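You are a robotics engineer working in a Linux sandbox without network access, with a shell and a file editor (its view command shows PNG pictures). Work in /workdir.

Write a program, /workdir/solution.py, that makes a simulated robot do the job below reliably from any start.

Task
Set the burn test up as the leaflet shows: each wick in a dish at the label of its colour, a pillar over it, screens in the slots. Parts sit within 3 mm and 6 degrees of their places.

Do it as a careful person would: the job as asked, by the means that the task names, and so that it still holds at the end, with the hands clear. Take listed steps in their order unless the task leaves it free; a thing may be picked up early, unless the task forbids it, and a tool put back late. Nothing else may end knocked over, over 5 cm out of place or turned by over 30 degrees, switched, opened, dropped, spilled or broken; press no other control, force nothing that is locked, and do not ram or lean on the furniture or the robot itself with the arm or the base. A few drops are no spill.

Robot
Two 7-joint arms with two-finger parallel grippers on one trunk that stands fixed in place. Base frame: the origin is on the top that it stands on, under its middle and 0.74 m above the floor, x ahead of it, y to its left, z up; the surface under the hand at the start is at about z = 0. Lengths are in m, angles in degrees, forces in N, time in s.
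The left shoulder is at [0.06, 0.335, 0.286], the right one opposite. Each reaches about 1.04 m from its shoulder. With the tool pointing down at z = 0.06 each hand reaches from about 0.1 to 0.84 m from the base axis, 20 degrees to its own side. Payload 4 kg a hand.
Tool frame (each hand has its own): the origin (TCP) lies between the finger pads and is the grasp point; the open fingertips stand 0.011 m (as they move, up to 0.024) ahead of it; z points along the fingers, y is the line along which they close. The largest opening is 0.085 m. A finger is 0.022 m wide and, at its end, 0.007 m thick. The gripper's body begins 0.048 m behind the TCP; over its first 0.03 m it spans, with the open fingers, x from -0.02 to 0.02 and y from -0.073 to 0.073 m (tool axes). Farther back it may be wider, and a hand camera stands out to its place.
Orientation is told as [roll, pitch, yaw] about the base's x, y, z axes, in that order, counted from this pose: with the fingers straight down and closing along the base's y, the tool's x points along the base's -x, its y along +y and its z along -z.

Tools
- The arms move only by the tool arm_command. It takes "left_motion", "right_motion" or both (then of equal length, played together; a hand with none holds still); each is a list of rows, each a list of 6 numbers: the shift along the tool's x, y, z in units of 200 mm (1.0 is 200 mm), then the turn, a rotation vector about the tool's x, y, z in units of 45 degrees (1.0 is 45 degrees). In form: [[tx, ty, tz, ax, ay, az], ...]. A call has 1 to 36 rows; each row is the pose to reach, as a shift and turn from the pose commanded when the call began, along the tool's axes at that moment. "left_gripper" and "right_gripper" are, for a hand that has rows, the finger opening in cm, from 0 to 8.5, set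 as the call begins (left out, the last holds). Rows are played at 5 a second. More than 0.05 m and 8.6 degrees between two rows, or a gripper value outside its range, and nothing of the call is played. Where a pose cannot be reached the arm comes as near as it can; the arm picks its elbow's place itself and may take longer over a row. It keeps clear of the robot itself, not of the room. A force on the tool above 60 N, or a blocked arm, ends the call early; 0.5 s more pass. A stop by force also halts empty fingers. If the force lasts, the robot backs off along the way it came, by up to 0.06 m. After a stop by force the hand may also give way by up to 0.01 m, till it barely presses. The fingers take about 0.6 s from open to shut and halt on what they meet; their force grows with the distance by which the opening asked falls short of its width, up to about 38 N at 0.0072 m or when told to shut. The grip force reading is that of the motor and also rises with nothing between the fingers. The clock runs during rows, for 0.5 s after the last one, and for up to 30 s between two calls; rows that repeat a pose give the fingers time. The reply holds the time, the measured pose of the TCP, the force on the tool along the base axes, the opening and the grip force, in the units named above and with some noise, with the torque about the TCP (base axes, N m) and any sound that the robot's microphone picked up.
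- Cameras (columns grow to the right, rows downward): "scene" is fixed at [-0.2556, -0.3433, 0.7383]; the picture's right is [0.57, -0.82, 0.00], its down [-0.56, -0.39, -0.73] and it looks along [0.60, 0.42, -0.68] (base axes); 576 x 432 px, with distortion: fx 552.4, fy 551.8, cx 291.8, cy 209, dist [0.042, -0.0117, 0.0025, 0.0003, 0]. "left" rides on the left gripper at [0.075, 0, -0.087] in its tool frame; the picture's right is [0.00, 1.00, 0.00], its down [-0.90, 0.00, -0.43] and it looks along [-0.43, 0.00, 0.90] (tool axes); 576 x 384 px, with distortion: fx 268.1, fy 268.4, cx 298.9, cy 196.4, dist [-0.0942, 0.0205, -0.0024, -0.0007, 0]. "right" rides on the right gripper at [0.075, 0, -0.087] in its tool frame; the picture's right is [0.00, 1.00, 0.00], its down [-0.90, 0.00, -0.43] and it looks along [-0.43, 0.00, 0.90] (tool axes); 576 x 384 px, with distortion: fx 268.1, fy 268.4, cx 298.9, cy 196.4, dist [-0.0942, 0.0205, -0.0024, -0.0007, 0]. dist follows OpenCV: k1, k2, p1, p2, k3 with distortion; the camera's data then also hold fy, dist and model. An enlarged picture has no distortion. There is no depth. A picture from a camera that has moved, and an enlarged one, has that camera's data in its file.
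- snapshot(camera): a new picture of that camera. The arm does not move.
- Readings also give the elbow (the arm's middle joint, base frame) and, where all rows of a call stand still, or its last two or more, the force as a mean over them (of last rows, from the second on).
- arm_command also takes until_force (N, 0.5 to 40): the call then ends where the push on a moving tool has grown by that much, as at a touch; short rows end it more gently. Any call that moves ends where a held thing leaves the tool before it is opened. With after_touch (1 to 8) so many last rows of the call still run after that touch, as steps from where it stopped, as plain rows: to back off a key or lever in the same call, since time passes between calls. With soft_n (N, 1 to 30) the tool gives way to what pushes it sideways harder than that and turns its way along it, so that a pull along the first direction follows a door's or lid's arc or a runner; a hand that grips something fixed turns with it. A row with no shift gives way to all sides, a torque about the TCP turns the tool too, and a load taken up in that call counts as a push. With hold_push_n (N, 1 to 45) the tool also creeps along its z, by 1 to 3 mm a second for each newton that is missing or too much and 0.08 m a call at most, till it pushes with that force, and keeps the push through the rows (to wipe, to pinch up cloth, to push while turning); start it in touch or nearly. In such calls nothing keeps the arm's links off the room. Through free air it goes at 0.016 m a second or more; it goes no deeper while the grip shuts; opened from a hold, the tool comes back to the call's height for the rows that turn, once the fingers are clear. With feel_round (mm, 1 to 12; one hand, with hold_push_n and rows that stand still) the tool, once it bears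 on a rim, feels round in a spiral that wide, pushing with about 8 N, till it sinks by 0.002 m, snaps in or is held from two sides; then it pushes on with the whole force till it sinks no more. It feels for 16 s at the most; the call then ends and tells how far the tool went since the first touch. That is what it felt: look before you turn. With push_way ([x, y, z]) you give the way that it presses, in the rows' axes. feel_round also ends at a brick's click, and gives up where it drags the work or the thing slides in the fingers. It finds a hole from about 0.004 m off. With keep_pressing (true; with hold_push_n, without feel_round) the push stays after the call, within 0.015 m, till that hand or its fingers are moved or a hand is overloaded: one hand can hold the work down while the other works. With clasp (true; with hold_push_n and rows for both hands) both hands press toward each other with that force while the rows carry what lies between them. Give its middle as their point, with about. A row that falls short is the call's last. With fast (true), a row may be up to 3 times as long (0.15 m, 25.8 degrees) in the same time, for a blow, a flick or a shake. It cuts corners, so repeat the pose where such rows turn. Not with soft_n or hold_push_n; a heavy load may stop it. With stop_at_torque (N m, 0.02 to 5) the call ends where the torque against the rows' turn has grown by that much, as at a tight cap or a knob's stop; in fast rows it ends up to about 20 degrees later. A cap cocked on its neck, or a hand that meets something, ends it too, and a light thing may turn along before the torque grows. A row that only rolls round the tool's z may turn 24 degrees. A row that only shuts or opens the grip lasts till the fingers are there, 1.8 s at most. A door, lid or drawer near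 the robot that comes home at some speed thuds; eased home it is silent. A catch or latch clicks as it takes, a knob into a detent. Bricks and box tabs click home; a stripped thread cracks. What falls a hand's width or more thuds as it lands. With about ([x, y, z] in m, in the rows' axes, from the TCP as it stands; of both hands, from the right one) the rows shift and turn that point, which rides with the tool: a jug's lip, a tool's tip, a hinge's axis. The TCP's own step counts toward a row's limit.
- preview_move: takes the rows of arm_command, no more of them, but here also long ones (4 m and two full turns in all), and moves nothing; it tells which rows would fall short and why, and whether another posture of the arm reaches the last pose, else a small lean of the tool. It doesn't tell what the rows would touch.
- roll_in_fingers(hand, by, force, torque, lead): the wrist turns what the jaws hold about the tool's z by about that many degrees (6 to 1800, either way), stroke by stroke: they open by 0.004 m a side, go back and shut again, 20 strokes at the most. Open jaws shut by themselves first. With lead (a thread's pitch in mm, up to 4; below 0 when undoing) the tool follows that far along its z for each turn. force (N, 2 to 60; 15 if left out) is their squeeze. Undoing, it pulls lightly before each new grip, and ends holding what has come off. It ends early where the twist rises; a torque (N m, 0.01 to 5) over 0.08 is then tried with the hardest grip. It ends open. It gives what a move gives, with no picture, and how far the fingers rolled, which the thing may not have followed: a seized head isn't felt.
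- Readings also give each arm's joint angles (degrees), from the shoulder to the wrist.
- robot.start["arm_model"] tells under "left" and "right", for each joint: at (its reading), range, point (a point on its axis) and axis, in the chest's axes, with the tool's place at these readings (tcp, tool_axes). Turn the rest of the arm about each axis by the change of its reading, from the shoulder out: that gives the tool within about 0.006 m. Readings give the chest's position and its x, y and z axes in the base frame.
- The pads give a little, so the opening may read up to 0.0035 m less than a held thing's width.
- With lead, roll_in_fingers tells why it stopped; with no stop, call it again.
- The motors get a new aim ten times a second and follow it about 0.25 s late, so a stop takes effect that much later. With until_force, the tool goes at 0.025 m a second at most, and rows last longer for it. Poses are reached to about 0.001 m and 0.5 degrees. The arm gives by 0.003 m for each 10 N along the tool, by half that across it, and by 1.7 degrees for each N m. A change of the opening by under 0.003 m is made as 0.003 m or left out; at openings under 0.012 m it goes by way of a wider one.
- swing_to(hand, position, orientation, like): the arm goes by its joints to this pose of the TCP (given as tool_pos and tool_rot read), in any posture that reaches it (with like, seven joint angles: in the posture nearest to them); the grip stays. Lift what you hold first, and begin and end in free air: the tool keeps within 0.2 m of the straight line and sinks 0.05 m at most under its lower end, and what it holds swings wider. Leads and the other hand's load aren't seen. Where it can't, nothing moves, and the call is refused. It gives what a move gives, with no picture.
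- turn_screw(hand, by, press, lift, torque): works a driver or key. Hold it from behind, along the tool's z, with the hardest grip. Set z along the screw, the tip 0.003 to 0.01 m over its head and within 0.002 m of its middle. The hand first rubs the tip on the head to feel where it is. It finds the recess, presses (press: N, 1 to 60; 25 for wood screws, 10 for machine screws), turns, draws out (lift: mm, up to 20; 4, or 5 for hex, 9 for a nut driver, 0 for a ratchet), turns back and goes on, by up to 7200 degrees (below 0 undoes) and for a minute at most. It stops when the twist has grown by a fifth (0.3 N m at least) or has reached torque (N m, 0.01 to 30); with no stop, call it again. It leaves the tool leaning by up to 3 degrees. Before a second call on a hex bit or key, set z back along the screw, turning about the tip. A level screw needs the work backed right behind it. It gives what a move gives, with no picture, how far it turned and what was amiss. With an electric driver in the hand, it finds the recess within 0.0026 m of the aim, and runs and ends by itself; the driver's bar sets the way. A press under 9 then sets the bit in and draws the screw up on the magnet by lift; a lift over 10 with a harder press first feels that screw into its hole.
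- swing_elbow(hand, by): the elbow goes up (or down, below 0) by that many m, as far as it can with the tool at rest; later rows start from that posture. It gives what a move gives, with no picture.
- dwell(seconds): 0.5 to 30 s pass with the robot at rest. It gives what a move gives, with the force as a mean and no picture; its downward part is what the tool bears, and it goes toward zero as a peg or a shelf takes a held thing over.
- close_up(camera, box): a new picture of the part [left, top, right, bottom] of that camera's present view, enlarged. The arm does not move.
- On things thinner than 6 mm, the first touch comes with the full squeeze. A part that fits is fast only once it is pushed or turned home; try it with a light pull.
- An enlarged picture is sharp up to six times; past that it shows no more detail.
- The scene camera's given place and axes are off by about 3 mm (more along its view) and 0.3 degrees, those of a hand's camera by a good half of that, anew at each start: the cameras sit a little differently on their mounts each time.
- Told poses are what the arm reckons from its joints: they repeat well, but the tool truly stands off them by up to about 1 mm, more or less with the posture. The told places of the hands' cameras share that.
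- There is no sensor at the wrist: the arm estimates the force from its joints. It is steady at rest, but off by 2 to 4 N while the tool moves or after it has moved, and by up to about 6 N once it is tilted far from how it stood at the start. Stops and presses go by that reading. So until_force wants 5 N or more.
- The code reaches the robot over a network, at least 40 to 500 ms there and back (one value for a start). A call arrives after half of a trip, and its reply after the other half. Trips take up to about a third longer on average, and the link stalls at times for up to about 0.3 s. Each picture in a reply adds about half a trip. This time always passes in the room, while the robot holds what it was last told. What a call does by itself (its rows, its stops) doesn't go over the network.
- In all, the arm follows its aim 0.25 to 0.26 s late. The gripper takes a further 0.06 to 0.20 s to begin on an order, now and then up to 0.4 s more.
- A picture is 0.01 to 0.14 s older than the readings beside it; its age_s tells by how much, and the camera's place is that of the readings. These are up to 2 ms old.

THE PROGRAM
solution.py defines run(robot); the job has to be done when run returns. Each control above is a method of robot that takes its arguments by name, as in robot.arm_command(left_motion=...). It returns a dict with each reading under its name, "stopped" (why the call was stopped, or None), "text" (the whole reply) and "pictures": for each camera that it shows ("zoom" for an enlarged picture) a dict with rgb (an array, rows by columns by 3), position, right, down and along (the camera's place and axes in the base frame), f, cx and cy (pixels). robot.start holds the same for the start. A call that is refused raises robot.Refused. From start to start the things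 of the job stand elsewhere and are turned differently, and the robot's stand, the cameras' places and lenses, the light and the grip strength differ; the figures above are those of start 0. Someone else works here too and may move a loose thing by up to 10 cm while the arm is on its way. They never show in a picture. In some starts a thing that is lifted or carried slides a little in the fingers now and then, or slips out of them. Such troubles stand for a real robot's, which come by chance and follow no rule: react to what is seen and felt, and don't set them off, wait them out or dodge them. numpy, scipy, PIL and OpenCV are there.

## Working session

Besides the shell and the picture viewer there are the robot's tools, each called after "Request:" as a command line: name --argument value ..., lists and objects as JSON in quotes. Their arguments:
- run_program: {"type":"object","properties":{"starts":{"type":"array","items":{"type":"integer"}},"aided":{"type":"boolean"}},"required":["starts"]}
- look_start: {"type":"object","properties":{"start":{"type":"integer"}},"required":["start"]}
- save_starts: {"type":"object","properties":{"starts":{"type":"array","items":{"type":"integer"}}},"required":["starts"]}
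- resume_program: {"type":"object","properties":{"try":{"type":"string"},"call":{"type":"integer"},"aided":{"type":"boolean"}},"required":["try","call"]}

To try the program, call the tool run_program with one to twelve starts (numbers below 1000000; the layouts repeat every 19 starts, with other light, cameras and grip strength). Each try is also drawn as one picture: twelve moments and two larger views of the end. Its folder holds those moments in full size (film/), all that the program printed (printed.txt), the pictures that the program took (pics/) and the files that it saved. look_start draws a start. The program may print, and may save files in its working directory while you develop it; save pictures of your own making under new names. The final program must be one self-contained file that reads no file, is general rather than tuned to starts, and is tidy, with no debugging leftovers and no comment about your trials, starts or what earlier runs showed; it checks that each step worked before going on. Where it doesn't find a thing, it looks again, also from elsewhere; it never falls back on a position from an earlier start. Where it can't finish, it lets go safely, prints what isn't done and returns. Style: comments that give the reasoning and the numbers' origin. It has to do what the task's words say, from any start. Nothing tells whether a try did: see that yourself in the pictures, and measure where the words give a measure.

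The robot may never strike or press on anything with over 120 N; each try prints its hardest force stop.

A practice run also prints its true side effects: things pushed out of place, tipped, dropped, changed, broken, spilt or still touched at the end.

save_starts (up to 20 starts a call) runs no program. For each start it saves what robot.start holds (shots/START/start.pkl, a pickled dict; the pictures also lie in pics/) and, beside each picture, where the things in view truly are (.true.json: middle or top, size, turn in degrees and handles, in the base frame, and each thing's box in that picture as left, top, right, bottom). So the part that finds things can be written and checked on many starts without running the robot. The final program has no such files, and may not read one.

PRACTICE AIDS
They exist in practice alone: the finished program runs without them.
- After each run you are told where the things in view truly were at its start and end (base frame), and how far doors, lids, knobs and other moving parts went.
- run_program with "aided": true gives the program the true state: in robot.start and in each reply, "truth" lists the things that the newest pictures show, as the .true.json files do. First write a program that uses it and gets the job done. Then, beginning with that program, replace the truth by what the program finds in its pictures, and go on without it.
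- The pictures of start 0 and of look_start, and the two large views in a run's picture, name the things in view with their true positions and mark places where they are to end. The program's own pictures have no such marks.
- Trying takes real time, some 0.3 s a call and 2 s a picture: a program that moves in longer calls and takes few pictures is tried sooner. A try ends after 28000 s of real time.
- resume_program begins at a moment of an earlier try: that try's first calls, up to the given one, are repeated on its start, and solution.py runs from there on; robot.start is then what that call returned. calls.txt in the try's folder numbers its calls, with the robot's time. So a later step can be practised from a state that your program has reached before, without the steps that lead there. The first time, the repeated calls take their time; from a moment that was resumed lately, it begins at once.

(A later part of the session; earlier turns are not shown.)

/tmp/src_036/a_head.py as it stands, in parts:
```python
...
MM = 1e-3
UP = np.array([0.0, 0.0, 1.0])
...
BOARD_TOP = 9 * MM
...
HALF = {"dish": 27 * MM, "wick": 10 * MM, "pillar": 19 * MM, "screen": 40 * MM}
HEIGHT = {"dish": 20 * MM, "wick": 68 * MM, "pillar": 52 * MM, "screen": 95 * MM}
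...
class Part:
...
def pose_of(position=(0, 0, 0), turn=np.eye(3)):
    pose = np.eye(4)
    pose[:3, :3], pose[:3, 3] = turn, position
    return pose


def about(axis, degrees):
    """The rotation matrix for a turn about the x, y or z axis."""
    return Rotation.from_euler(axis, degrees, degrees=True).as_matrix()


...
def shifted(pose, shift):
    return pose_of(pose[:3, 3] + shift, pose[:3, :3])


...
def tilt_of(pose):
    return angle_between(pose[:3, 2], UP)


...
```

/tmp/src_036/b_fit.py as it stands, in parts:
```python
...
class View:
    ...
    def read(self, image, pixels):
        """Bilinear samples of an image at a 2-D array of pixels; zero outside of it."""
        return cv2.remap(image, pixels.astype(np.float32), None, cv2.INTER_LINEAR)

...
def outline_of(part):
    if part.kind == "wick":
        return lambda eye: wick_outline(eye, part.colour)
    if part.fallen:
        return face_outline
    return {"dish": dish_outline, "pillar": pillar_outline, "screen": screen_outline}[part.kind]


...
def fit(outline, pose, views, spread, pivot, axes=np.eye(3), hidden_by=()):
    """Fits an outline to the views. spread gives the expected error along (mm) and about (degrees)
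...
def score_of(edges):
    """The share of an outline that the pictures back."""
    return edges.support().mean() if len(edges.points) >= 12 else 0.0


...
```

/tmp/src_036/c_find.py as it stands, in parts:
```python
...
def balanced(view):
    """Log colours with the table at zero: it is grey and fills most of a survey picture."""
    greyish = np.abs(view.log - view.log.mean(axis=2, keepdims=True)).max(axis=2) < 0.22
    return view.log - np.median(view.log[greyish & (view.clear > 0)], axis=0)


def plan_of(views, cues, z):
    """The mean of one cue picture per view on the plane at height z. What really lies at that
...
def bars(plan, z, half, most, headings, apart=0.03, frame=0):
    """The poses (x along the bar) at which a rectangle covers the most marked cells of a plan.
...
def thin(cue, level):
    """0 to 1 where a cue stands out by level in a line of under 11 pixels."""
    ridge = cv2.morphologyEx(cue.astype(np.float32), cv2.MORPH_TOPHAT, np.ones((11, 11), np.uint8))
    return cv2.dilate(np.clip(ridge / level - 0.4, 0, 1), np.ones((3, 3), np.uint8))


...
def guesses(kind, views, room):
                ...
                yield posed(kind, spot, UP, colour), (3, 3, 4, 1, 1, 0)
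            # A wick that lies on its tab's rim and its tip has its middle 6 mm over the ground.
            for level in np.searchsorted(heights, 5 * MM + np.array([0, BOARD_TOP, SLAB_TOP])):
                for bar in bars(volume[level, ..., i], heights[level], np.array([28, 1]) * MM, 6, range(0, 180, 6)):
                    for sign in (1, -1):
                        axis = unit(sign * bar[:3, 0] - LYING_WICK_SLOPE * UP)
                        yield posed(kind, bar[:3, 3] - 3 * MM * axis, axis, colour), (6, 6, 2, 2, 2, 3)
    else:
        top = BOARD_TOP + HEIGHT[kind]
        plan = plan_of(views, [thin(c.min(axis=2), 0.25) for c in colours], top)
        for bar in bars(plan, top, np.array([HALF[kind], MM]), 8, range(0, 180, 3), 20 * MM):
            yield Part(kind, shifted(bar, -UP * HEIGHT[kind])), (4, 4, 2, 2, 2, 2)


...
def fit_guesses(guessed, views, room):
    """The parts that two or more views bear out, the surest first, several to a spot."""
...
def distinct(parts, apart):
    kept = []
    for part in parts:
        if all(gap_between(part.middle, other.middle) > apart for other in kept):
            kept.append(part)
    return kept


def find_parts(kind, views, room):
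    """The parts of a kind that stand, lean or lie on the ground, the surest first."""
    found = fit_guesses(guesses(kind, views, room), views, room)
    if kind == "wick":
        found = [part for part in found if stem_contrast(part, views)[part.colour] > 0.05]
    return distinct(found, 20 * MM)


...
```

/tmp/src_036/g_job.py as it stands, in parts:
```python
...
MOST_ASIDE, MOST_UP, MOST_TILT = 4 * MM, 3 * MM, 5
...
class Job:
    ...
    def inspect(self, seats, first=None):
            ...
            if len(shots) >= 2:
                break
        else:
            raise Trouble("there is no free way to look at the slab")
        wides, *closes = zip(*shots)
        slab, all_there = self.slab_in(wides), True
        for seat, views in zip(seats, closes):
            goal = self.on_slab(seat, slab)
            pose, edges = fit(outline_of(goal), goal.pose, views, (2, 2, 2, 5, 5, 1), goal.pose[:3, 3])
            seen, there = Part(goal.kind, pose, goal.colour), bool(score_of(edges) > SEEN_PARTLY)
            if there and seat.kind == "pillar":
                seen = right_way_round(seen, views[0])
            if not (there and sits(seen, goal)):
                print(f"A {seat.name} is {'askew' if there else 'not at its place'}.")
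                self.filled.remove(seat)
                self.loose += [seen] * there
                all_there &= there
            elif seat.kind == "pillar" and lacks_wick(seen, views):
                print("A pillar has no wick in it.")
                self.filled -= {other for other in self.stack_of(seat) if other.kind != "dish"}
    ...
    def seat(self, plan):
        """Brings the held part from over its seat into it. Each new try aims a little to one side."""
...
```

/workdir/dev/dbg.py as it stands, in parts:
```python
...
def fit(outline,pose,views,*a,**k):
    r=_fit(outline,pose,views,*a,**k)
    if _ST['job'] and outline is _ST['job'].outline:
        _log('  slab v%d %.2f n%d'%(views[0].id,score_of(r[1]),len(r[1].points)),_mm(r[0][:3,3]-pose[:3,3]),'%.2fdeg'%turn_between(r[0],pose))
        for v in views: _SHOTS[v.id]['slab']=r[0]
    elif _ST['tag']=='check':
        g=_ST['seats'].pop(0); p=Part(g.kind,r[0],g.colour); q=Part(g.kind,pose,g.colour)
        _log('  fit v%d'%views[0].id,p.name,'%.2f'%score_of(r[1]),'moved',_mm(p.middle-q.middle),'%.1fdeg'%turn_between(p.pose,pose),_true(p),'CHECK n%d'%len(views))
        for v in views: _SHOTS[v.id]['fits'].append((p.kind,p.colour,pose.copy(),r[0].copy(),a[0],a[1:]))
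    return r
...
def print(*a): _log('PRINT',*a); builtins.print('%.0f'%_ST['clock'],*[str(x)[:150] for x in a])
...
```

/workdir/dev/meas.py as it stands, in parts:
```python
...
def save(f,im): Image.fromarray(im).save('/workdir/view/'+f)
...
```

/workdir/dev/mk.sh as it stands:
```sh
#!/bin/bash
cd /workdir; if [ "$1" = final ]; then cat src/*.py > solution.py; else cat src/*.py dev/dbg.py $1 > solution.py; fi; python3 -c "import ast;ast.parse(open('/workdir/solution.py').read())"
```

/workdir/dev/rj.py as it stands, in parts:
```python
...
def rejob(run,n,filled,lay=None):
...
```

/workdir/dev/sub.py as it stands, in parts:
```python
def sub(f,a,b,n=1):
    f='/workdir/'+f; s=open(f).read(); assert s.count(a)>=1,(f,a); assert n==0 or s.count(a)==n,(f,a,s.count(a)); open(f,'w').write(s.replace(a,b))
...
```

```bash
cd /workdir; sed -n 260,345p src/c_find.py; cat > /tmp/t8.py <<'EOF'
exec(open('/workdir/dev/rj.py').read())
job=rejob('038_start167',3,list(range(9)))
V=job.V
views=[V[i] for i in (133,135,137)]
print([ (i,len(V[i].s['fits'])) for i in range(132,139)])
k,c,p0,p1,spread,a=V[133].s['fits'][0]
g=Part(k,p0); pose=p0
for it in range(3):
    pose,e=fit(outline_of(g),pose,views,(2,2,2,5,5,1),pose[:3,3]); print(score_of(e),(Part(k,pose).middle*1000).round(1),tilt_of(pose))
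sw=job.sweeps[2]
print([((p.middle*1000).round(),round(tilt_of(p.pose))) for p in find_parts('screen',sw,job.room)])
save('a.png',np.hstack([cv2.resize(V[i].rgb,(576,384)) for i in (131,132,134)]))
EOF
python3 /tmp/t8.py
```

```text
        left, middle, right = view.read(view.log, pixels)[..., :2]
        if view.shows(pixels).all():
            depths.append(np.max(np.minimum(left, right) - middle))
    return len(depths) >= 2 and np.median(depths) < 0.25


def may_be_reversed(part):
    return part.kind == "pillar" or part.kind == "dish" and lies(part.pose)


def refit(part, views, spread, axes=np.eye(3), pivot=None):
    """The part as these views show it, and the evidence for it."""
    pose, edges = fit(outline_of(part), part.pose, views, spread, part.middle if pivot is None else pivot, axes)
    return Part(part.kind, pose, part.colour), evidence(part, edges)


def ends_of(part):
    return place(part.pose, np.outer([0, HEIGHT[part.kind]], UP))


def fit_guesses(guessed, views, room):
    """The parts that two or more views bear out, the surest first, several to a spot."""
    found = []
    for guess, spread in guessed:
        showing, kind = views_of(ends_of(guess), views), guess.kind
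        if len(showing) < 2 or not room.vacant(guess.middle):
            continue
        part, score = refit(guess, showing, spread)
        if score > 0.55 * SEEN[kind]:
            # A second search from there gets out of near misses, and tries the part end for end.
            again = [part]
            if may_be_reversed(part):
                again.append(posed(kind, part.middle, -part.pose[:3, 2]))
            found += [(part, score)] + [refit(other, showing, spread) for other in again]
    return [part for part, score in sorted(found, key=lambda entry: -entry[1])
            if score > SEEN[part.kind] and room.vacant(ends_of(part)).all()]


def distinct(parts, apart):
    kept = []
    for part in parts:
        if all(gap_between(part.middle, other.middle) > apart for other in kept):
            kept.append(part)
    return kept


def find_parts(kind, views, room):
    """The parts of a kind that stand, lean or lie on the ground, the surest first."""
    found = fit_guesses(guesses(kind, views, room), views, room)
    if kind == "wick":
        found = [part for part in found if stem_contrast(part, views)[part.colour] > 0.05]
    return distinct(found, 20 * MM)


def find_strays(kind, views, room):
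    """Fallen parts. From the side their outlines are plain rectangles, which many things have,
    so the surface within has to look right too."""
    def surface(part):
        inner = 0.3 * part.middle + 0.7 * place(part.pose, HULLS[kind])
        pixels = [view.project(inner)[0] for view in views]
        samples = [view.read(cue, at[None])[0][view.shows(at)] for view, cue, at in zip(views, cues, pixels)]
        return np.concatenate(samples).mean()

    if kind == "wick":
        return []  # find_parts tries all of its slants
    cues = [surface_cue(kind, view) for view in views]
    found = fit_guesses(stray_guesses(kind, views, room), views, room)
    # The round ones are half in shade.
    return distinct((part for part in found if surface(part) > (0.7 if kind == "screen" else 0.4)), 35 * MM)


def in_fingers(part, view):
    """A held part as the view shows it, and the evidence. It can only have slid or turned in the
    plane of the pads. A slide goes downward; it is rare, so it has to fit clearly better."""
    axes, pads = view.tool[:3, :3], place(view.tool, PAD_HALF * UP)
    down = unit(axes[:, 1] * axes[2, 1] - UP)
    stayed, *slid = [refit(Part(part.kind, shifted(part.pose, slide * down), part.colour), [view],
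                           (2, 0.4, 1.5, 0.5, 4, 0.5), axes, pads) for slide in np.arange(0, 20, 2.5) * MM]
    best = max(slid, key=lambda entry: entry[1])
    return best if best[1] > stayed[1] + 0.04 else stayedTraceback (most recent call last):
  File "/tmp/t8.py", line 4, in <module>
    views=[V[i] for i in (133,135,137)]
           ~^^^
IndexError: list index out of range
```

View /workdir/view/a.png

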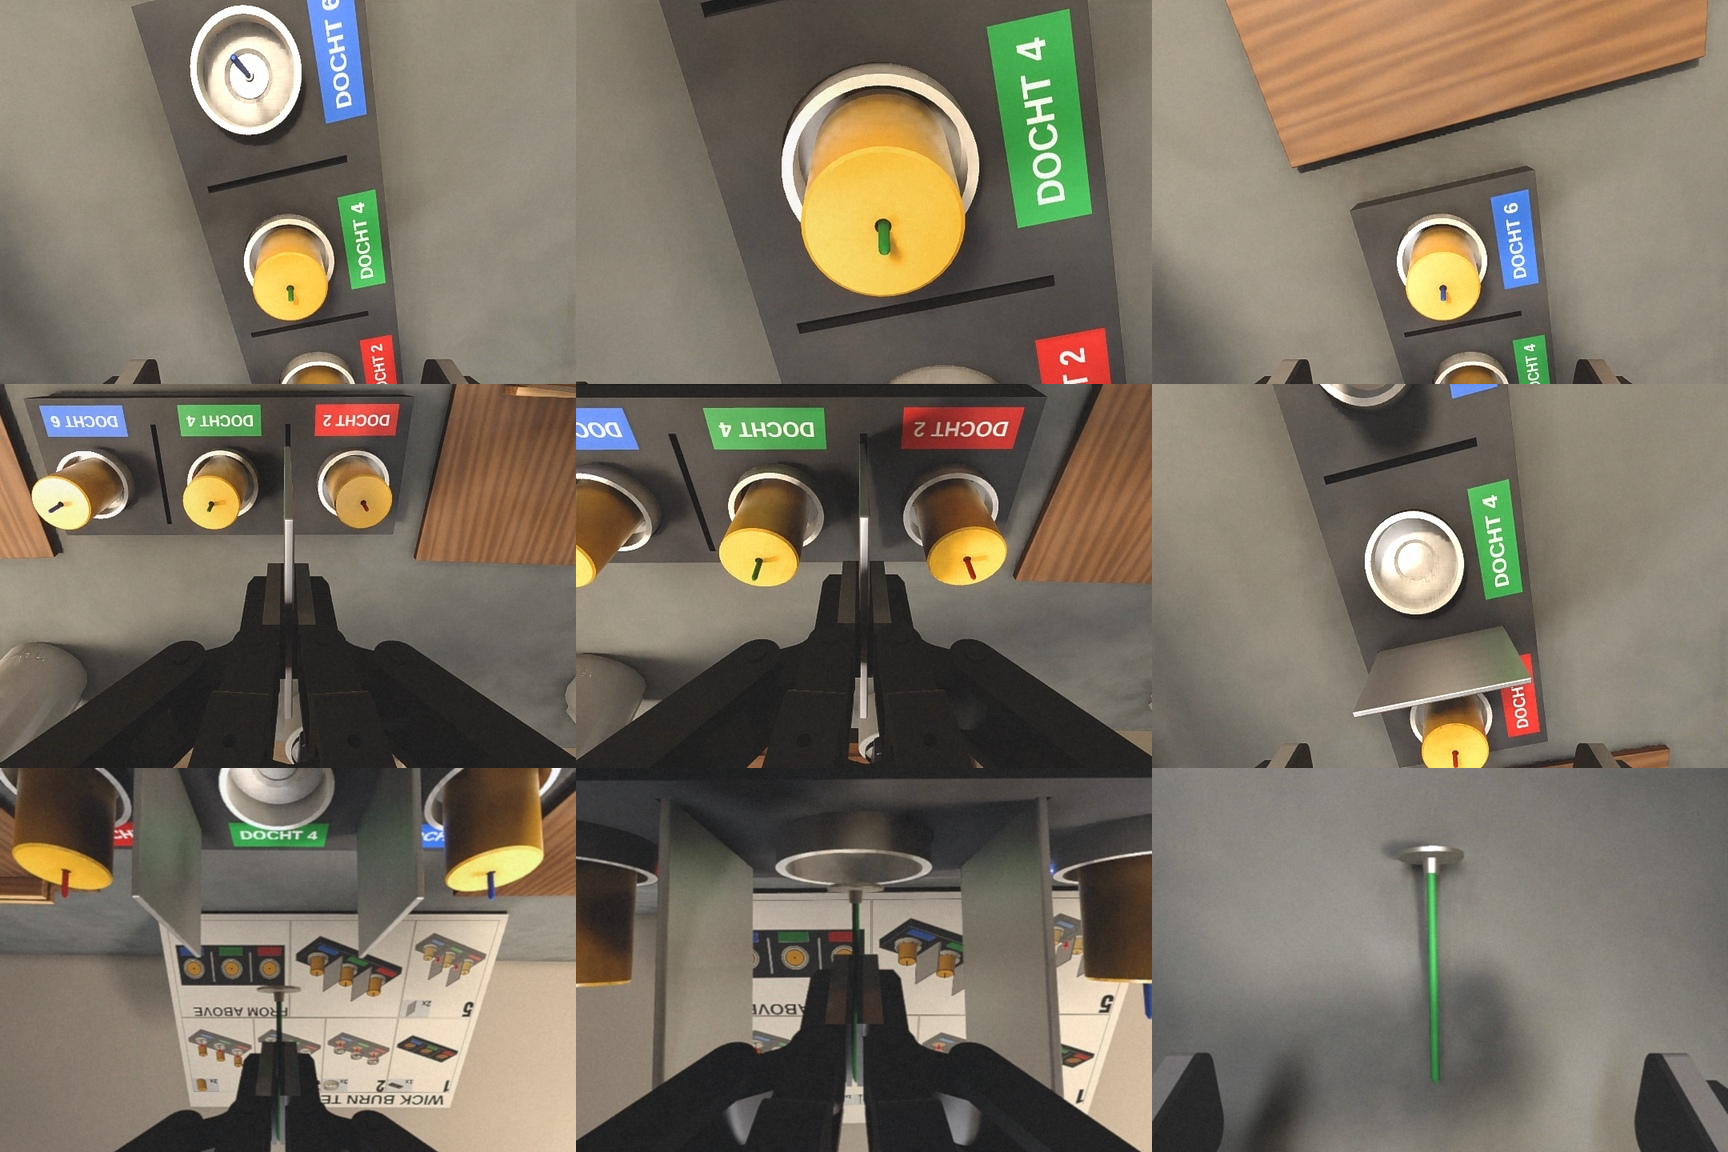

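```bash
cd /workdir; sed -i "s/^V=job.V/V=looks('038_start167',False)/; s/^save('a.png',.*/save('a.png',np.hstack([cv2.resize(V[i].rgb,(480,320)) for i in (131,132,134)]))/" /tmp/t8.py; cat >> /tmp/t8.py <<'EOF'
print(len(job.sweeps))
for sw in job.sweeps[2:4]:
    def gs(kind,views,room):
        colours=[balanced(v) for v in views]
        for rise,pitches in ((0,[0]),(6*MM,[-12,12])):
            top=BOARD_TOP+HEIGHT[kind]+rise
            plan=plan_of(views,[thin(c.min(axis=2),0.25) for c in colours],top)
            for bar in bars(plan,top,np.array([HALF[kind],MM]),8,range(0,180,3),20*MM):
                for p in pitches: yield Part(kind,bar@pose_of(turn=about('y',p))@pose_of(-UP*HEIGHT[kind])),(4,4,2,2,2,2)
    G=list(gs('screen',sw,job.room)); print([(p.middle*1000).round() for p,_ in G])
    print([((p.middle*1000).round(),round(tilt_of(p.pose))) for p in distinct(fit_guesses(G,sw,job.room),0.02)])
EOF
python3 /tmp/t8.py
```

```text
[(132, 0), (133, 1), (134, 0), (135, 1), (136, 0), (137, 1), (138, 0)]
0.3851065196097671 [271.3 169.   61.8] 9.800764495639111
0.5482077433467699 [271.7 169.4  62.6] 12.228452730802152
0.5498210237119157 [271.7 169.4  62.6] 12.278716467253137
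[(array([381., -88.,  56.]), 1)]
4
[array([380., -88.,  57.]), array([314., 674.,  57.]), array([540.,  80.,  57.]), array([70., -4., 57.]), array([70.,  0., 57.]), array([70., -2., 57.]), array([392., 664.,  57.]), array([542.,  22.,  57.]), array([381., -80.,  64.]), array([ 379., -100.,   64.]), array([319., 675.,  64.]), array([305., 661.,  64.]), array([287., 178.,  64.]), array([269., 170.,  64.]), array([537.,  88.,  64.]), array([539.,  68.,  64.]), array([397., 668.,  64.]), array([387., 652.,  64.]), array([541.,  30.,  64.]), array([543.,  10.,  64.]), array([76.,  4., 64.]), array([ 76., -16.,  64.]), array([76., 10., 64.]), array([ 76., -10.,  64.])]
[(array([273., 170.,  65.]), 13), (array([381., -88.,  56.]), 1)]
[array([376., -88.,  57.]), array([372., 694.,  57.]), array([314., 680.,  57.]), array([264., 172.,  57.]), array([540., 132.,  57.]), array([286., 642.,  57.]), array([582., 100.,  57.]), array([540.,  22.,  57.]), array([379., -78.,  64.]), array([377., -98.,  64.]), array([364., 692.,  64.]), array([384., 688.,  64.]), array([285., 180.,  64.]), array([267., 172.,  64.]), array([330., 688.,  64.]), array([314., 676.,  64.]), array([538., 142.,  64.]), array([542., 122.,  64.]), array([543.,  34.,  64.]), array([545.,  14.,  64.]), array([581., 110.,  64.]), array([579.,  90.,  64.]), array([578.,  58.,  64.]), array([578.,  38.,  64.])]
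[(array([271., 170.,  63.]), 12), (array([380., -87.,  56.]), 3)]
```

```bash
cd /workdir; grep -ah "CHECK" runs/0[23]*/log.txt | awk '{for(i=1;i<=NF;i++) if($i=="moved"){ if($(i-1)<0.47) print $(i-1), $(i-2)}}' | sort -n | tr '\n' ';'; cat > /tmp/e6.py <<'EOF'
exec(open('/workdir/dev/sub.py').read())
sub('src/c_find.py','''        top = BOARD_TOP + HEIGHT[kind]
        plan = plan_of(views, [thin(c.min(axis=2), 0.25) for c in colours], top)
        for bar in bars(plan, top, np.array([HALF[kind], MM]), 8, range(0, 180, 3), 20 * MM):
            yield Part(kind, shifted(bar, -UP * HEIGHT[kind])), (4, 4, 2, 2, 2, 2)
''','''        edges = [thin(c.min(axis=2), 0.25) for c in colours]
        # With only one corner down in its slot, a screen leans by 12 degrees and stands 6 mm higher.
        for rise, leans in ((0, [0]), (6 * MM, [-12, 12])):
            top = BOARD_TOP + HEIGHT[kind] + rise
            tops = bars(plan_of(views, edges, top), top, np.array([HALF[kind], MM]), 8, range(0, 180, 3), 20 * MM)
            for bar, lean in itertools.product(tops, leans):
                yield Part(kind, bar @ pose_of(turn=about("y", lean)) @ pose_of(-UP * HEIGHT[kind])), (4, 4, 2, 2, 2, 2)
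''')
sub('src/g_job.py','''            pose, edges = fit(outline_of(goal), goal.pose, views, (2, 2, 2, 5, 5, 1), goal.pose[:3, 3])
''','''            pose, edges = fit(outline_of(goal), goal.pose, views, (2, 2, 2, 5, 5, 1), goal.pose[:3, 3])
            if seat.kind == "screen" and tilt_of(pose) > MOST_TILT:  # it may lean further than one search goes
                pose, edges = fit(outline_of(goal), pose, views, (2, 2, 2, 5, 5, 1), pose[:3, 3])
''')
sub('dev/dbg.py',"g=_ST['seats'].pop(0);","g=_ST['g']=_ST['seats'].pop(0) if tilt_of(pose)<0.5 else _ST['g'];")
EOF
python3 /tmp/e6.py; awk 'length>120{print FILENAME": "FNR}' src/*.py; ls dev; cat dev/tfind.py 2>/dev/null | head -30
```

```text
0.19 wick;0.21 pillar;0.30 wick;0.39 screen;0.42 dish;a1.py
a2.py
a3.py
base.py
dbg.py
drop.py
ends.py
ex1.py
ex2.py
ex3.py
fill.py
g0.py
g1.py
g2.py
hd.py
kin0.py
meas.py
mk.sh
mkstate.py
mont.py
nowick.py
p1.py
p2.py
p3.py
rep.py
resurvey.py
rj.py
story.py
sub.py
tfind.py
tplan.py
tslide.py
tv.py
wh.py
exec(open('dev/tv.py').read())
kinds=sys.argv[1].split(',')
ROOM={}
def report(tag,W,T):
    TP=trueparts(T); room=ROOM.setdefault(tag if isinstance(tag,int) else tag[0],Room(W,trueslab(T)))
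    for kind in kinds:
        t=time.time(); o=[]
        for p in find_parts(kind,W,room)[:6]:
            q=min([q for q in TP if q.kind==kind],key=lambda q:gap_between(q.middle,p.middle)); e=gap_between(q.middle,p.middle)*1000
            sc=refit(p,views_of(p.middle,W),(0.01,)*6)[1]
            o.append(('%s %s '%(p.colour[0],np.round(list(stem_contrast(p,W).values()),2)) if kind=='wick' else '')+'%.2f '%sc+('e%.1f t%d/%d%s'%(e,round(tilt_of(p.pose)),q.t['tilt'],' COL' if p.colour!=q.colour else '') if e<15 else 'FALSE(%d,%d,%d)'%tuple(p.middle*1000)))
        print(tag,kind,' | '.join(o),'%.1fs'%(time.time()-t),flush=True)
for s in (eval(sys.argv[2]) if len(sys.argv)>2 else range(19)):
    if isinstance(s,int):
        d,V,M,P=calib(s); report(s,[v for v in V if v.tag=='wide'],d['truth'])
    else:
        L=looks(s); S=[v for v in L if v.s['tag']=='sweep']
        for v in L: v.mount=[w for w in L if w.hand==v.hand][-1].mount
        for i in range(0,len(S),12):
            T={}
            for v in S[i:i+12]: T.update({(t['name'],tuple(np.round(t['centre'],2))):t for t in v.s['truth']})
            report((s,S[i].id),S[i:i+12]+[v for v in L[S[i+11].id+1:S[i+11].id+4] if v.s["tag"]=="check"],list(T.values()))
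```

```bash
cd /workdir; ls; cat dev/mk.sh; wc -l src/*.py; ls runs | tail -15
```

```text
dev
pics
runs
shots
solution.py
src
start0
view
#!/bin/bash
cd /workdir; if [ "$1" = final ]; then cat src/*.py > solution.py; else cat src/*.py dev/dbg.py $1 > solution.py; fi; python3 -c "import ast;ast.parse(open('/workdir/solution.py').read())"
   176 src/a_head.py
   296 src/b_fit.py
   342 src/c_find.py
   134 src/d_room.py
   167 src/e_arm.py
   388 src/f_plan.py
   434 src/g_job.py
  1937 total
035_start126
036_start126
037_start126
038_start152
038_start154
038_start155
038_start156
038_start158
038_start162
038_start164
038_start165
038_start166
038_start167
038_start168
038_start170
```

```bash
cd /workdir; cat src/a_head.py src/b_fit.py
```

```text
"""Sets up the wick burn test: dishes, wicks, pillars and screens go onto the slab in that order.

The hand cameras survey the table, and every part is located by fitting its outline to the
pictures. For each part a grasp is chosen that the arm can reach, clear of everything else, both
where the part lies and at its place; so lying and leaning parts are stood up on the way. The held
part and the slab are measured in one picture just before the part is set down by touch, and the
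result is looked at from several sides. When a step fails, as when a part slips or has been moved,
the table is surveyed anew and the job goes on from what is found.

Lengths are in m and angles in degrees. A pose is a 4 x 4 matrix in the base frame. The frame of
a part has its origin in the middle of its foot and its z up its axis.
"""
import itertools
from dataclasses import dataclass

import cv2
import numpy as np
from scipy import ndimage
from scipy.spatial.distance import cdist
from scipy.spatial.transform import Rotation

MM = 1e-3
UP = np.array([0.0, 0.0, 1.0])
HANDS = ("left", "right")

# ---------------------------------------------------------------------------------------------
# The things of the job. Sizes were measured in enlarged pictures, depths by touch.
# ---------------------------------------------------------------------------------------------
# The slab's frame lies on the table under its middle: x along the row of recesses, labels at -y.
SLAB_HALF = np.array([140, 55]) * MM
SLAB_TOP = 24 * MM
RECESS_X, RECESS_Y = np.array([-100, 0, 100]) * MM, 8 * MM
LABEL_Y, LABEL_HALF = -39 * MM, np.array([30, 11]) * MM
SLOT_X, SLOT_Y, SLOT_HALF = np.array([-50, 50]) * MM, 4 * MM, np.array([2.1, 40.6]) * MM
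BOARD_TOP = 9 * MM

# Half the width (the radius of the round ones) and the height of each kind of part.
HALF = {"dish": 27 * MM, "wick": 10 * MM, "pillar": 19 * MM, "screen": 40 * MM}
HEIGHT = {"dish": 20 * MM, "wick": 68 * MM, "pillar": 52 * MM, "screen": 95 * MM}
# How high its foot stands when it is in its place: the recess is 9 mm deep, the seat for the
# wick's tab lies 4 mm and the dish's floor 7 mm over the dish's foot, and the slot is 15 mm deep.
SEATED = {"dish": 15 * MM, "wick": 19 * MM, "pillar": 22 * MM, "screen": 9 * MM}
# The height of what a part's foot has to pass on its way in: the slab, the dish's rim, the wick's tip.
ENTRY = {"dish": SLAB_TOP, "wick": SEATED["dish"] + HEIGHT["dish"], "pillar": SEATED["wick"] + HEIGHT["wick"]}
DISH_BORE, STEM_R, SCREEN_HALF_THICK = 24 * MM, 1.35 * MM, 1.5 * MM
LYING_WICK_SLOPE = (HALF["wick"] - STEM_R) / HEIGHT["wick"]

# Colours as weights on the logarithms of R, G and B. They sum to zero, so exposure and shade cancel.
HUES = {"red": np.array([1.0, -1.0, 0.0]), "green": np.array([-0.7, 1.0, -0.3]),
        "blue": np.array([-0.8, -0.2, 1.0])}
YELLOW = np.array([-0.5, 1.5, -1.0])
WHITE = np.full(3, 1 / 3)
# A soft lens washes the colour out of a thin stem sooner than its darkness, so both count.
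STEM_HUES = {colour: hue - 0.35 * WHITE for colour, hue in HUES.items()}


@dataclass(eq=False)
class Part:
    kind: str
    pose: np.ndarray
    colour: str = ""

    @property
    def name(self):
        return f"{self.colour} {self.kind}".strip()

    @property
    def middle(self):
        return place(self.pose, UP * HEIGHT[self.kind] / 2)

    @property
    def fallen(self):
        """Whether it is a screen that leans too far to get a finger behind it."""
        return self.kind == "screen" and abs(self.pose[2, 1]) > np.sin(np.radians(20))


# ---------------------------------------------------------------------------------------------
# Geometry
# ---------------------------------------------------------------------------------------------
def unit(v):
    return v / np.maximum(np.linalg.norm(v, axis=-1, keepdims=True), 1e-12)


def pose_of(position=(0, 0, 0), turn=np.eye(3)):
    pose = np.eye(4)
    pose[:3, :3], pose[:3, 3] = turn, position
    return pose


def about(axis, degrees):
    """The rotation matrix for a turn about the x, y or z axis."""
    return Rotation.from_euler(axis, degrees, degrees=True).as_matrix()


def with_axes(axes):
    """The rotation matrix that is nearest to three axes, which are told with rounding."""
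    return Rotation.from_matrix(np.transpose(axes)).as_matrix()


def place(pose, points):
    return points @ pose[:3, :3].T + pose[:3, 3]


def inverse(pose):
    return pose_of(-pose[:3, :3].T @ pose[:3, 3], pose[:3, :3].T)


def shifted(pose, shift):
    return pose_of(pose[:3, 3] + shift, pose[:3, :3])


def twisted(pose, twist, pivot):
    """The pose turned by the rotation vector twist[3:] about pivot, then shifted by twist[:3]."""
    turn = Rotation.from_rotvec(twist[3:]).as_matrix()
    return pose_of(pivot + twist[:3] - turn @ pivot, turn) @ pose


def least_turn(a, b):
    """The smallest rotation that takes direction a to direction b."""
    return Rotation.align_vectors([b], [a])[0].as_matrix()


def angle_between(a, b):
    return np.degrees(np.arccos(np.clip(np.sum(unit(a) * unit(b), axis=-1), -1, 1)))


def tilt_of(pose):
    return angle_between(pose[:3, 2], UP)


def turn_between(a, b):
    """The angle between the orientations of two poses."""
    return np.degrees(Rotation.from_matrix(a[:3, :3].T @ b[:3, :3]).magnitude())


def gap_between(a, b):
    return np.linalg.norm(a - b, axis=-1)


def corners_2d(half):
    return np.array([(-1, -1), (1, -1), (1, 1), (-1, 1)]) * half


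def corners(low, high):
    return np.stack(np.meshgrid(*zip(low, high), indexing="ij"), -1).reshape(-1, 3)


# ---------------------------------------------------------------------------------------------
# The hand, as boxes in the tool frame (measured in pictures of the other hand)
# ---------------------------------------------------------------------------------------------
PAD_HALF = 11 * MM
TOOL_DOWN = np.diag([-1.0, 1.0, -1.0])  # the tool's axes at roll, pitch and yaw 0


def tip_of(gap):
    """How far the fingertips stand ahead of the TCP: they swing on a 57 mm link, which gives the
    stated 11 mm when open and 24 mm when shut."""
    return 24.2 * MM - 57 * MM * (1 - np.sqrt(1 - ((gap / 2 - 6 * MM) / (57 * MM)) ** 2))


def finger_boxes(shut, wide):
    """The room that pads, finger backs, knuckles and links take between two openings."""
    inner, outer, tip, back = shut / 2 / MM, wide / 2 / MM, tip_of(shut) / MM, tip_of(wide) / MM
    boxes = np.array([[[-11, inner, back - 38], [11, outer + 7, tip]],
                      [[-8, inner + 7, back - 44], [8, outer + 13, tip - 6]],
                      [[-14, inner, back - 58], [14, outer + 32, tip - 42]],
                      [[-20, 0, -85], [20, 67, tip - 58]]]) * MM
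    mirrored = boxes.copy()
    mirrored[:, :, 1] = -boxes[:, ::-1, 1]
    return np.concatenate([boxes, mirrored])


# Palm, body, cable box, camera and the vision module behind it.
BODY_BOXES = np.array([[[-20, -42, -100], [20, 42, -48]], [[-38, -38, -150], [38, 38, -95]],
                       [[-56, -14, -125], [-29, 14, -82]], [[30, -15, -135], [100, 15, -82]],
                       [[35, -47, -175], [82, 47, -135]]]) * MM


# ---------------------------------------------------------------------------------------------
# Pictures, and outlines fitted to them
# ---------------------------------------------------------------------------------------------
def camera_of(picture):
    return pose_of(picture["position"], with_axes([picture[key] for key in ("right", "down", "along")]))


class View:
    """An enlarged (so undistorted) picture of a hand camera."""

    def __init__(self, picture, hand, tool, gap, mount):
        self.hand, self.tool, self.mount = hand, tool, mount
        self.f, self.centre = picture["f"], np.array([picture["cx"], picture["cy"]])
        self.told = camera_of(picture)
        # The offset of 15 grey levels keeps the grain of dark areas from growing in the logarithm.
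        self.log = cv2.GaussianBlur(np.log(picture["rgb"].astype(np.float32) + 15), (0, 0), 0.8)
        self.size = np.array(self.log.shape[1::-1])
        self.clear = np.ones(self.log.shape[:2], np.uint8)
        for low, high in finger_boxes(gap, gap)[[0, 1, 2, 4, 5, 6]]:
            self.cover(self.clear, place(tool, corners(low - 0.5 * MM, high + 0.5 * MM)))

    @property
    def camera(self):
        """The told pose, corrected by the hand's mount error (shared by all views of that hand)."""
        return self.told @ self.mount

    def project(self, points):
        local = place(inverse(self.camera), points)
        depth = np.maximum(local[..., 2:], 0.01)
        return self.f * local[..., :2] / depth + self.centre, depth[..., 0]

    def cover(self, mask, points):
        """Blanks the convex hull of these points in a mask."""
        cv2.fillConvexPoly(mask, cv2.convexHull(np.rint(self.project(points)[0]).astype(np.int32)), 0)

    def read(self, image, pixels):
        """Bilinear samples of an image at a 2-D array of pixels; zero outside of it."""
        return cv2.remap(image, pixels.astype(np.float32), None, cv2.INTER_LINEAR)

    def shows(self, pixels, mask=None):
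        inside = np.all((pixels > 3) & (pixels < self.size - 4), axis=-1)
        u, v = np.moveaxis(np.clip(np.rint(pixels), 0, self.size - 1).astype(int), -1, 0)
        return inside & ((self.clear if mask is None else mask)[v, u] > 0)


# An outline is an array of samples [point, direction of the edge, hue], made for an eye in the
# thing's frame. With a hue, only a fall of that hue toward the edge's right counts as an edge.
def line(a, b, count, hue=(0, 0, 0)):
    a, b = np.asarray(a, float), np.asarray(b, float)
    points = a + (np.arange(count)[:, None] + 0.5) / count * (b - a)
    return np.hstack([points, np.tile(np.append(unit(b - a), hue), (count, 1))])


def ring(radius, z, count):
    angle = (np.arange(count) + 0.5) * 2 * np.pi / count
    cos, sin, zero = np.cos(angle), np.sin(angle), np.zeros(count)
    return np.column_stack([radius * cos, radius * sin, zero + z, -sin, cos] + [zero] * 4)


def rectangle(x, y, half, z, pitch, hue=(0, 0, 0)):
    ends = [np.array([x + dx, y + dy, z]) for dx, dy in corners_2d(half)]
    return np.vstack([line(a, b, max(4, int(gap_between(a, b) / pitch)), hue)
                      for a, b in zip(ends, ends[1:] + ends[:1])])


def flanks(radius, low, high, eye, count, hue=(0, 0, 0)):
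    """The two straight edges of a cylinder's silhouette."""
    toward = unit(eye * [1, 1, 0])
    cos = min(radius / max(np.hypot(*eye[:2]), 1e-6), 1)
    ahead, side = radius * cos * toward, radius * np.sqrt(1 - cos ** 2) * np.cross(UP, toward)
    return np.vstack([line(ahead + side + low * UP, ahead + side + high * UP, count, hue),
                      line(ahead - side + high * UP, ahead - side + low * UP, count, hue)])


def facing(samples, eye):
    """Those samples of a ring at which the cylinder's wall faces the eye."""
    return samples[np.sum((eye - samples[:, :3])[:, :2] * samples[:, :2], axis=1) > 0]


def dish_outline(eye):
    """The wall begins over a chamfer of 1.5 mm."""
    radius, top = HALF["dish"], HEIGHT["dish"]
    foot = ring(radius, 1.5 * MM, 40)
    if eye[2] < top:
        return np.vstack([foot if eye[2] < 0 else facing(foot, eye), facing(ring(radius, top, 48), eye),
                          flanks(radius, 3 * MM, top - MM, eye, 6)])
    # The conical seat in the floor shows where the line of sight clears the wall.
    seat = ring(12.5 * MM, 7 * MM, 24)
    sight = eye - seat[:, :3]
    at_rim = seat[:, :2] + sight[:, :2] * (top - seat[:, 2:3]) / sight[:, 2:]
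    return np.vstack([ring(radius, top, 48), ring(DISH_BORE, top, 48), facing(foot, eye),
                      seat[np.linalg.norm(at_rim, axis=1) < DISH_BORE - MM]])


def pillar_outline(eye):
    """The foot has a funnel 16 mm wide, the top a chamfer of 1 mm and the 3.8 mm bore."""
    radius, top = HALF["pillar"], HEIGHT["pillar"]
    foot, shoulder = ring(radius, 0, 40), ring(radius, top - MM, 40)
    samples = [flanks(radius, 3 * MM, top - 3 * MM, eye, 16)] if np.hypot(*eye[:2]) > 2 * radius else []
    samples += [foot, ring(8 * MM, 0, 16)] if eye[2] < 0 else [facing(foot, eye)]
    if eye[2] > top:
        samples += [facing(shoulder, -eye), facing(ring(radius - MM, top, 40), eye), ring(1.9 * MM, top, 12)]
    else:
        samples += [facing(shoulder, eye)]
    return np.vstack(samples)


def wick_outline(eye, colour):
    """The tab, the coloured stem above its 6.5 mm collar, and the stem's two ends."""
    hue, top, collar = STEM_HUES[colour], HEIGHT["wick"], 6.5 * MM
    toward = unit(eye * [1, 1, 0])
    side = 0.5 * STEM_R * np.cross(UP, toward)
    # Of each round end the picture shows the half that sticks out farthest.
    tip = top * UP - STEM_R * toward * (1 if eye[2] > top else -1)
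    root = collar * UP + STEM_R * toward
    # Seen edge-on, the tab is just a stroke that any straight edge could stand in for.
    tab = ring(HALF["wick"], 0.8 * MM, 10 + int(26 * abs(unit(eye)[2])))
    return np.vstack([tab, flanks(STEM_R, 9 * MM, top - MM, eye, 24, hue),
                      line(tip + side, tip - side, 5, hue), line(root - side, root + side, 3, hue)])


def screen_outline(eye):
    """The faces mirror their surroundings, but the top edge shines. Of the upright edges those
    count that belong to a face which is turned to the eye. Seen edge-on, as in the fingers, only
    the three corners in sight tell where it is in its plane, so they get many samples."""
    half, top = np.array([HALF["screen"], SCREEN_HALF_THICK]), HEIGHT["screen"]
    if abs(eye[1]) < 10 * MM < abs(eye[0]) - half[0]:
        x, y = np.sign(eye[0]) * half
        samples = [line((x, -0.6 * y, 0), (x, 0.6 * y, 0), 10, WHITE)]
        samples += [line((end, -0.6 * y, top), (end, 0.6 * y, top), 10) for end in (x, -x)]
        for side in (y, -y):
            samples += [line((x, side, 0), (x, side, top), 16), line((x, side, top), (-x, side, top), 16)]
        return np.vstack(samples)
    samples = [rectangle(0, 0, half, top, 3 * MM, WHITE)]
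    for corner in corners_2d(half):
        if np.any(np.sign(corner) * eye[:2] > half):
            samples.append(line([*corner, 20 * MM], [*corner, top - 3 * MM], 10))
    return np.vstack(samples)


def face_outline(eye):
    """The face of a screen that is turned to the eye."""
    y = np.sign(eye[1]) * SCREEN_HALF_THICK
    ends = [(x, y, z + HEIGHT["screen"] / 2) for x, z in corners_2d([HALF["screen"], HEIGHT["screen"] / 2])]
    return np.vstack([line(a, b, 24) for a, b in zip(ends, ends[1:] + ends[:1])])


def slab_outline(labels):
    samples = [rectangle(0, 0, SLAB_HALF, SLAB_TOP, 10 * MM)]
    samples += [rectangle(x, SLOT_Y, SLOT_HALF, SLAB_TOP, 5 * MM) for x in SLOT_X]
    samples += [rectangle(x, LABEL_Y, LABEL_HALF, SLAB_TOP, 3 * MM, HUES[colour])
                for x, colour in zip(RECESS_X, labels)]
    samples = np.vstack(samples)
    return lambda eye: samples


def outline_of(part):
    if part.kind == "wick":
        return lambda eye: wick_outline(eye, part.colour)
    if part.fallen:
        return face_outline
    return {"dish": dish_outline, "pillar": pillar_outline, "screen": screen_outline}[part.kind]


BLOOM = 1.1  # leaves the labels and slots their true size in the pictures
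RANDOM = np.random.default_rng(0)
PEAKS = 5  # edges kept for each sample
FAINT_EDGE = 0.03  # change of log colour per pixel that counts half; the grain gives about 0.01


@dataclass
class Edges:
    """What the pictures show across each visible sample of an outline. Offsets are in m at the
    sample's depth; a small motion of the sample changes them by its part along the normal."""
    points: np.ndarray
    normals: np.ndarray
    offsets: np.ndarray
    weights: np.ndarray
    blur: np.ndarray
    tinted: np.ndarray

    @staticmethod
    def join(many):
        return Edges(*map(np.concatenate, zip(*(vars(edges).values() for edges in many))))

    def slopes(self, pivot):
        """How the offsets depend on a twist about the pivot."""
        return np.hstack([self.normals, np.cross(self.points - pivot, self.normals)])

    def support(self):
        """For each sample, how well an edge backs it where it now lies (0 to 1)."""
        return np.max(self.weights * np.exp(-0.5 * (self.offsets / self.blur[:, None]) ** 2), axis=1)


def find_edges(outline, pose, view, span, hidden_by=()):
    """Searches a view for edges up to span to both sides of the outline."""
    camera, mask = view.camera, view.clear.copy()
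    for points in hidden_by:
        view.cover(mask, points)
    samples = outline(place(inverse(pose), camera[:3, 3]))
    samples = samples[view.shows(view.project(place(pose, samples[:, :3]))[0], mask)]
    points, hues = place(pose, samples[:, :3]), samples[:, 6:]
    if not len(points):
        return Edges(points, points, np.zeros((0, PEAKS)), np.zeros((0, PEAKS)), np.zeros(0), np.zeros(0, bool))
    pixels, depth = view.project(points)
    normals = unit(np.cross(points - camera[:3, 3], samples[:, 3:6] @ pose[:3, :3].T))
    across = normals @ camera[:3, :2]
    pixel = depth / view.f * np.linalg.norm(across, axis=1)
    reach = int(np.clip(span / np.median(pixel), 5, 80)) + 2
    steps = np.arange(-reach, reach + 1)
    profile = pixels[:, None] + steps[:, None] * unit(across)[:, None]
    colours = view.read(view.log, profile)
    fall = (colours[:, :-2] - colours[:, 2:]) / 2
    grey = fall.mean(axis=2)
    # Without a hue any change counts; one of colour counts more than one of shade.
    plain = np.sqrt(grey ** 2 + 2 * np.sum((fall - grey[..., None]) ** 2, axis=2))
    tinted = hues.any(axis=1)
    strength = np.where(tinted[:, None], np.einsum("msc,mc->ms", fall, hues), plain)
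    before, here, after = strength[:, :-2], strength[:, 1:-1], strength[:, 2:]
    peaks = np.where((here > before) & (here >= after) & view.shows(profile[:, 2:-2], mask), np.maximum(here, 0), 0)
    # A parabola places the peak between pixels. The lens blurs light, not its logarithm, which
    # pushes the peak to the dark side by about its slope times its width squared: take that back.
    bend = np.maximum(2 * here - before - after, 1e-6)
    exact = steps[2:-2] + np.clip((0.5 * (after - before) - BLOOM * grey[:, 1:-1] * here) / bend, -1.5, 1.5)
    best = np.argsort(-peaks, axis=1)[:, :PEAKS]
    peaks, exact = np.take_along_axis(peaks, best, 1), np.take_along_axis(exact, best, 1)
    # The told poses of the camera are good to about 0.3 mm from one view to the next.
    return Edges(points, normals, exact * pixel[:, None], peaks ** 2 / (peaks ** 2 + FAINT_EDGE ** 2),
                 np.hypot(0.8 * pixel, 0.3 * MM), tinted)


def settle(edges, slopes, prior, starts, span):
    """The step that lays the samples on their edges, in units of the expected spread.

    Each start is drawn to the nearest strong edges within a window that narrows from span down to
    the blur (so outliers drop out); the start that ends with most support wins. prior is the way
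    that has been gone already, which costs its square."""
    # Neighbouring samples share their errors, so each one counts as a quarter of a measurement.
    scaled = slopes / (2 * edges.blur[:, None])
    products = (scaled[:, :, None] * scaled[:, None, :]).reshape(len(scaled), -1)
    steps, size = starts, len(prior)
    for share in (0.3, 0.2, 0.12, 0.06, 0, 0):
        misses = edges.offsets - (steps @ slopes.T)[..., None]
        pulls = edges.weights * np.exp(-0.5 * (misses / np.maximum(share * span, edges.blur)[:, None]) ** 2)
        best = pulls.argmax(axis=2)[..., None]
        miss, pull = np.take_along_axis(misses, best, 2)[..., 0], np.take_along_axis(pulls, best, 2)[..., 0]
        normal = (pull @ products).reshape(-1, size, size) + np.eye(size)
        slope = (pull * miss / (2 * edges.blur)) @ scaled - (prior + steps)
        steps = steps + np.linalg.solve(normal, slope[..., None])[..., 0]
    return steps[np.argmax(pull.sum(axis=1) - np.sum((prior + steps) ** 2, axis=1))]


def fit(outline, pose, views, spread, pivot, axes=np.eye(3), hidden_by=()):
    """Fits an outline to the views. spread gives the expected error along (mm) and about (degrees)
    the axes through the pivot. Returns the pose and the edges that are found there."""
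    spread = np.append(np.multiply(spread[:3], MM), np.radians(spread[3:]))
    basis = np.kron(np.eye(2), axes) * spread
    size = np.max(gap_between(place(pose, outline(UP)[:, :3]), pivot))
    span = 2.5 * np.hypot(spread[:3].max(), 0.7 * size * spread[3:].max())
    way = np.zeros(6)
    for share, count in ((1, 48), (0.4, 12), (0.1, 1)):
        edges = Edges.join([find_edges(outline, pose, view, share * span, hidden_by) for view in views])
        if len(edges.points) < 12:
            return pose, edges
        starts = share * RANDOM.standard_normal((count, 6)) * (np.arange(count) > 0)[:, None]
        step = settle(edges, edges.slopes(pivot) @ basis, way, starts, share * span / 2)
        twist = basis @ step
        pose, pivot, way = twisted(pose, twist, pivot), pivot + twist[:3], way + step
    return pose, Edges.join([find_edges(outline, pose, view, 0, hidden_by) for view in views])


def score_of(edges):
    """The share of an outline that the pictures back."""
    return edges.support().mean() if len(edges.points) >= 12 else 0.0


def calibrate(views, outline, slab):
    """Corrects the mount of one hand's camera (told to about 2 mm and 0.2 degrees) from views of
    the slab at several turns of the wrist, and returns the slab's pose as that hand sees it."""
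    mount, way = views[0].mount, np.zeros(9)
    spread = np.append(np.array([2, 2, 3, 5, 5]) * MM, np.radians([0.2, 0.2, 0.2, 2]))
    for span in np.array([10, 6, 3, 1, 0]) * MM:
        found, slopes = [], []
        for view in views:
            edges, camera = find_edges(outline, slab, view, span), view.camera
            by_camera = -edges.slopes(camera[:3, 3]) @ np.kron(np.eye(2), camera[:3, :3])
            by_slab = edges.slopes(slab[:3, 3])
            found.append(edges)
            slopes.append(np.hstack([by_camera[:, :3], by_slab[:, :2], by_camera[:, 3:], by_slab[:, 5:]]))
        step = settle(Edges.join(found), np.vstack(slopes) * spread, way, np.zeros((1, 9)), span)
        way, change = way + step, step * spread
        mount[:] = mount @ pose_of(change[:3], Rotation.from_rotvec(change[5:8]).as_matrix())
        slab = twisted(slab, np.array([*change[3:5], 0, 0, 0, change[8]]), slab[:3, 3])
    return slab
```

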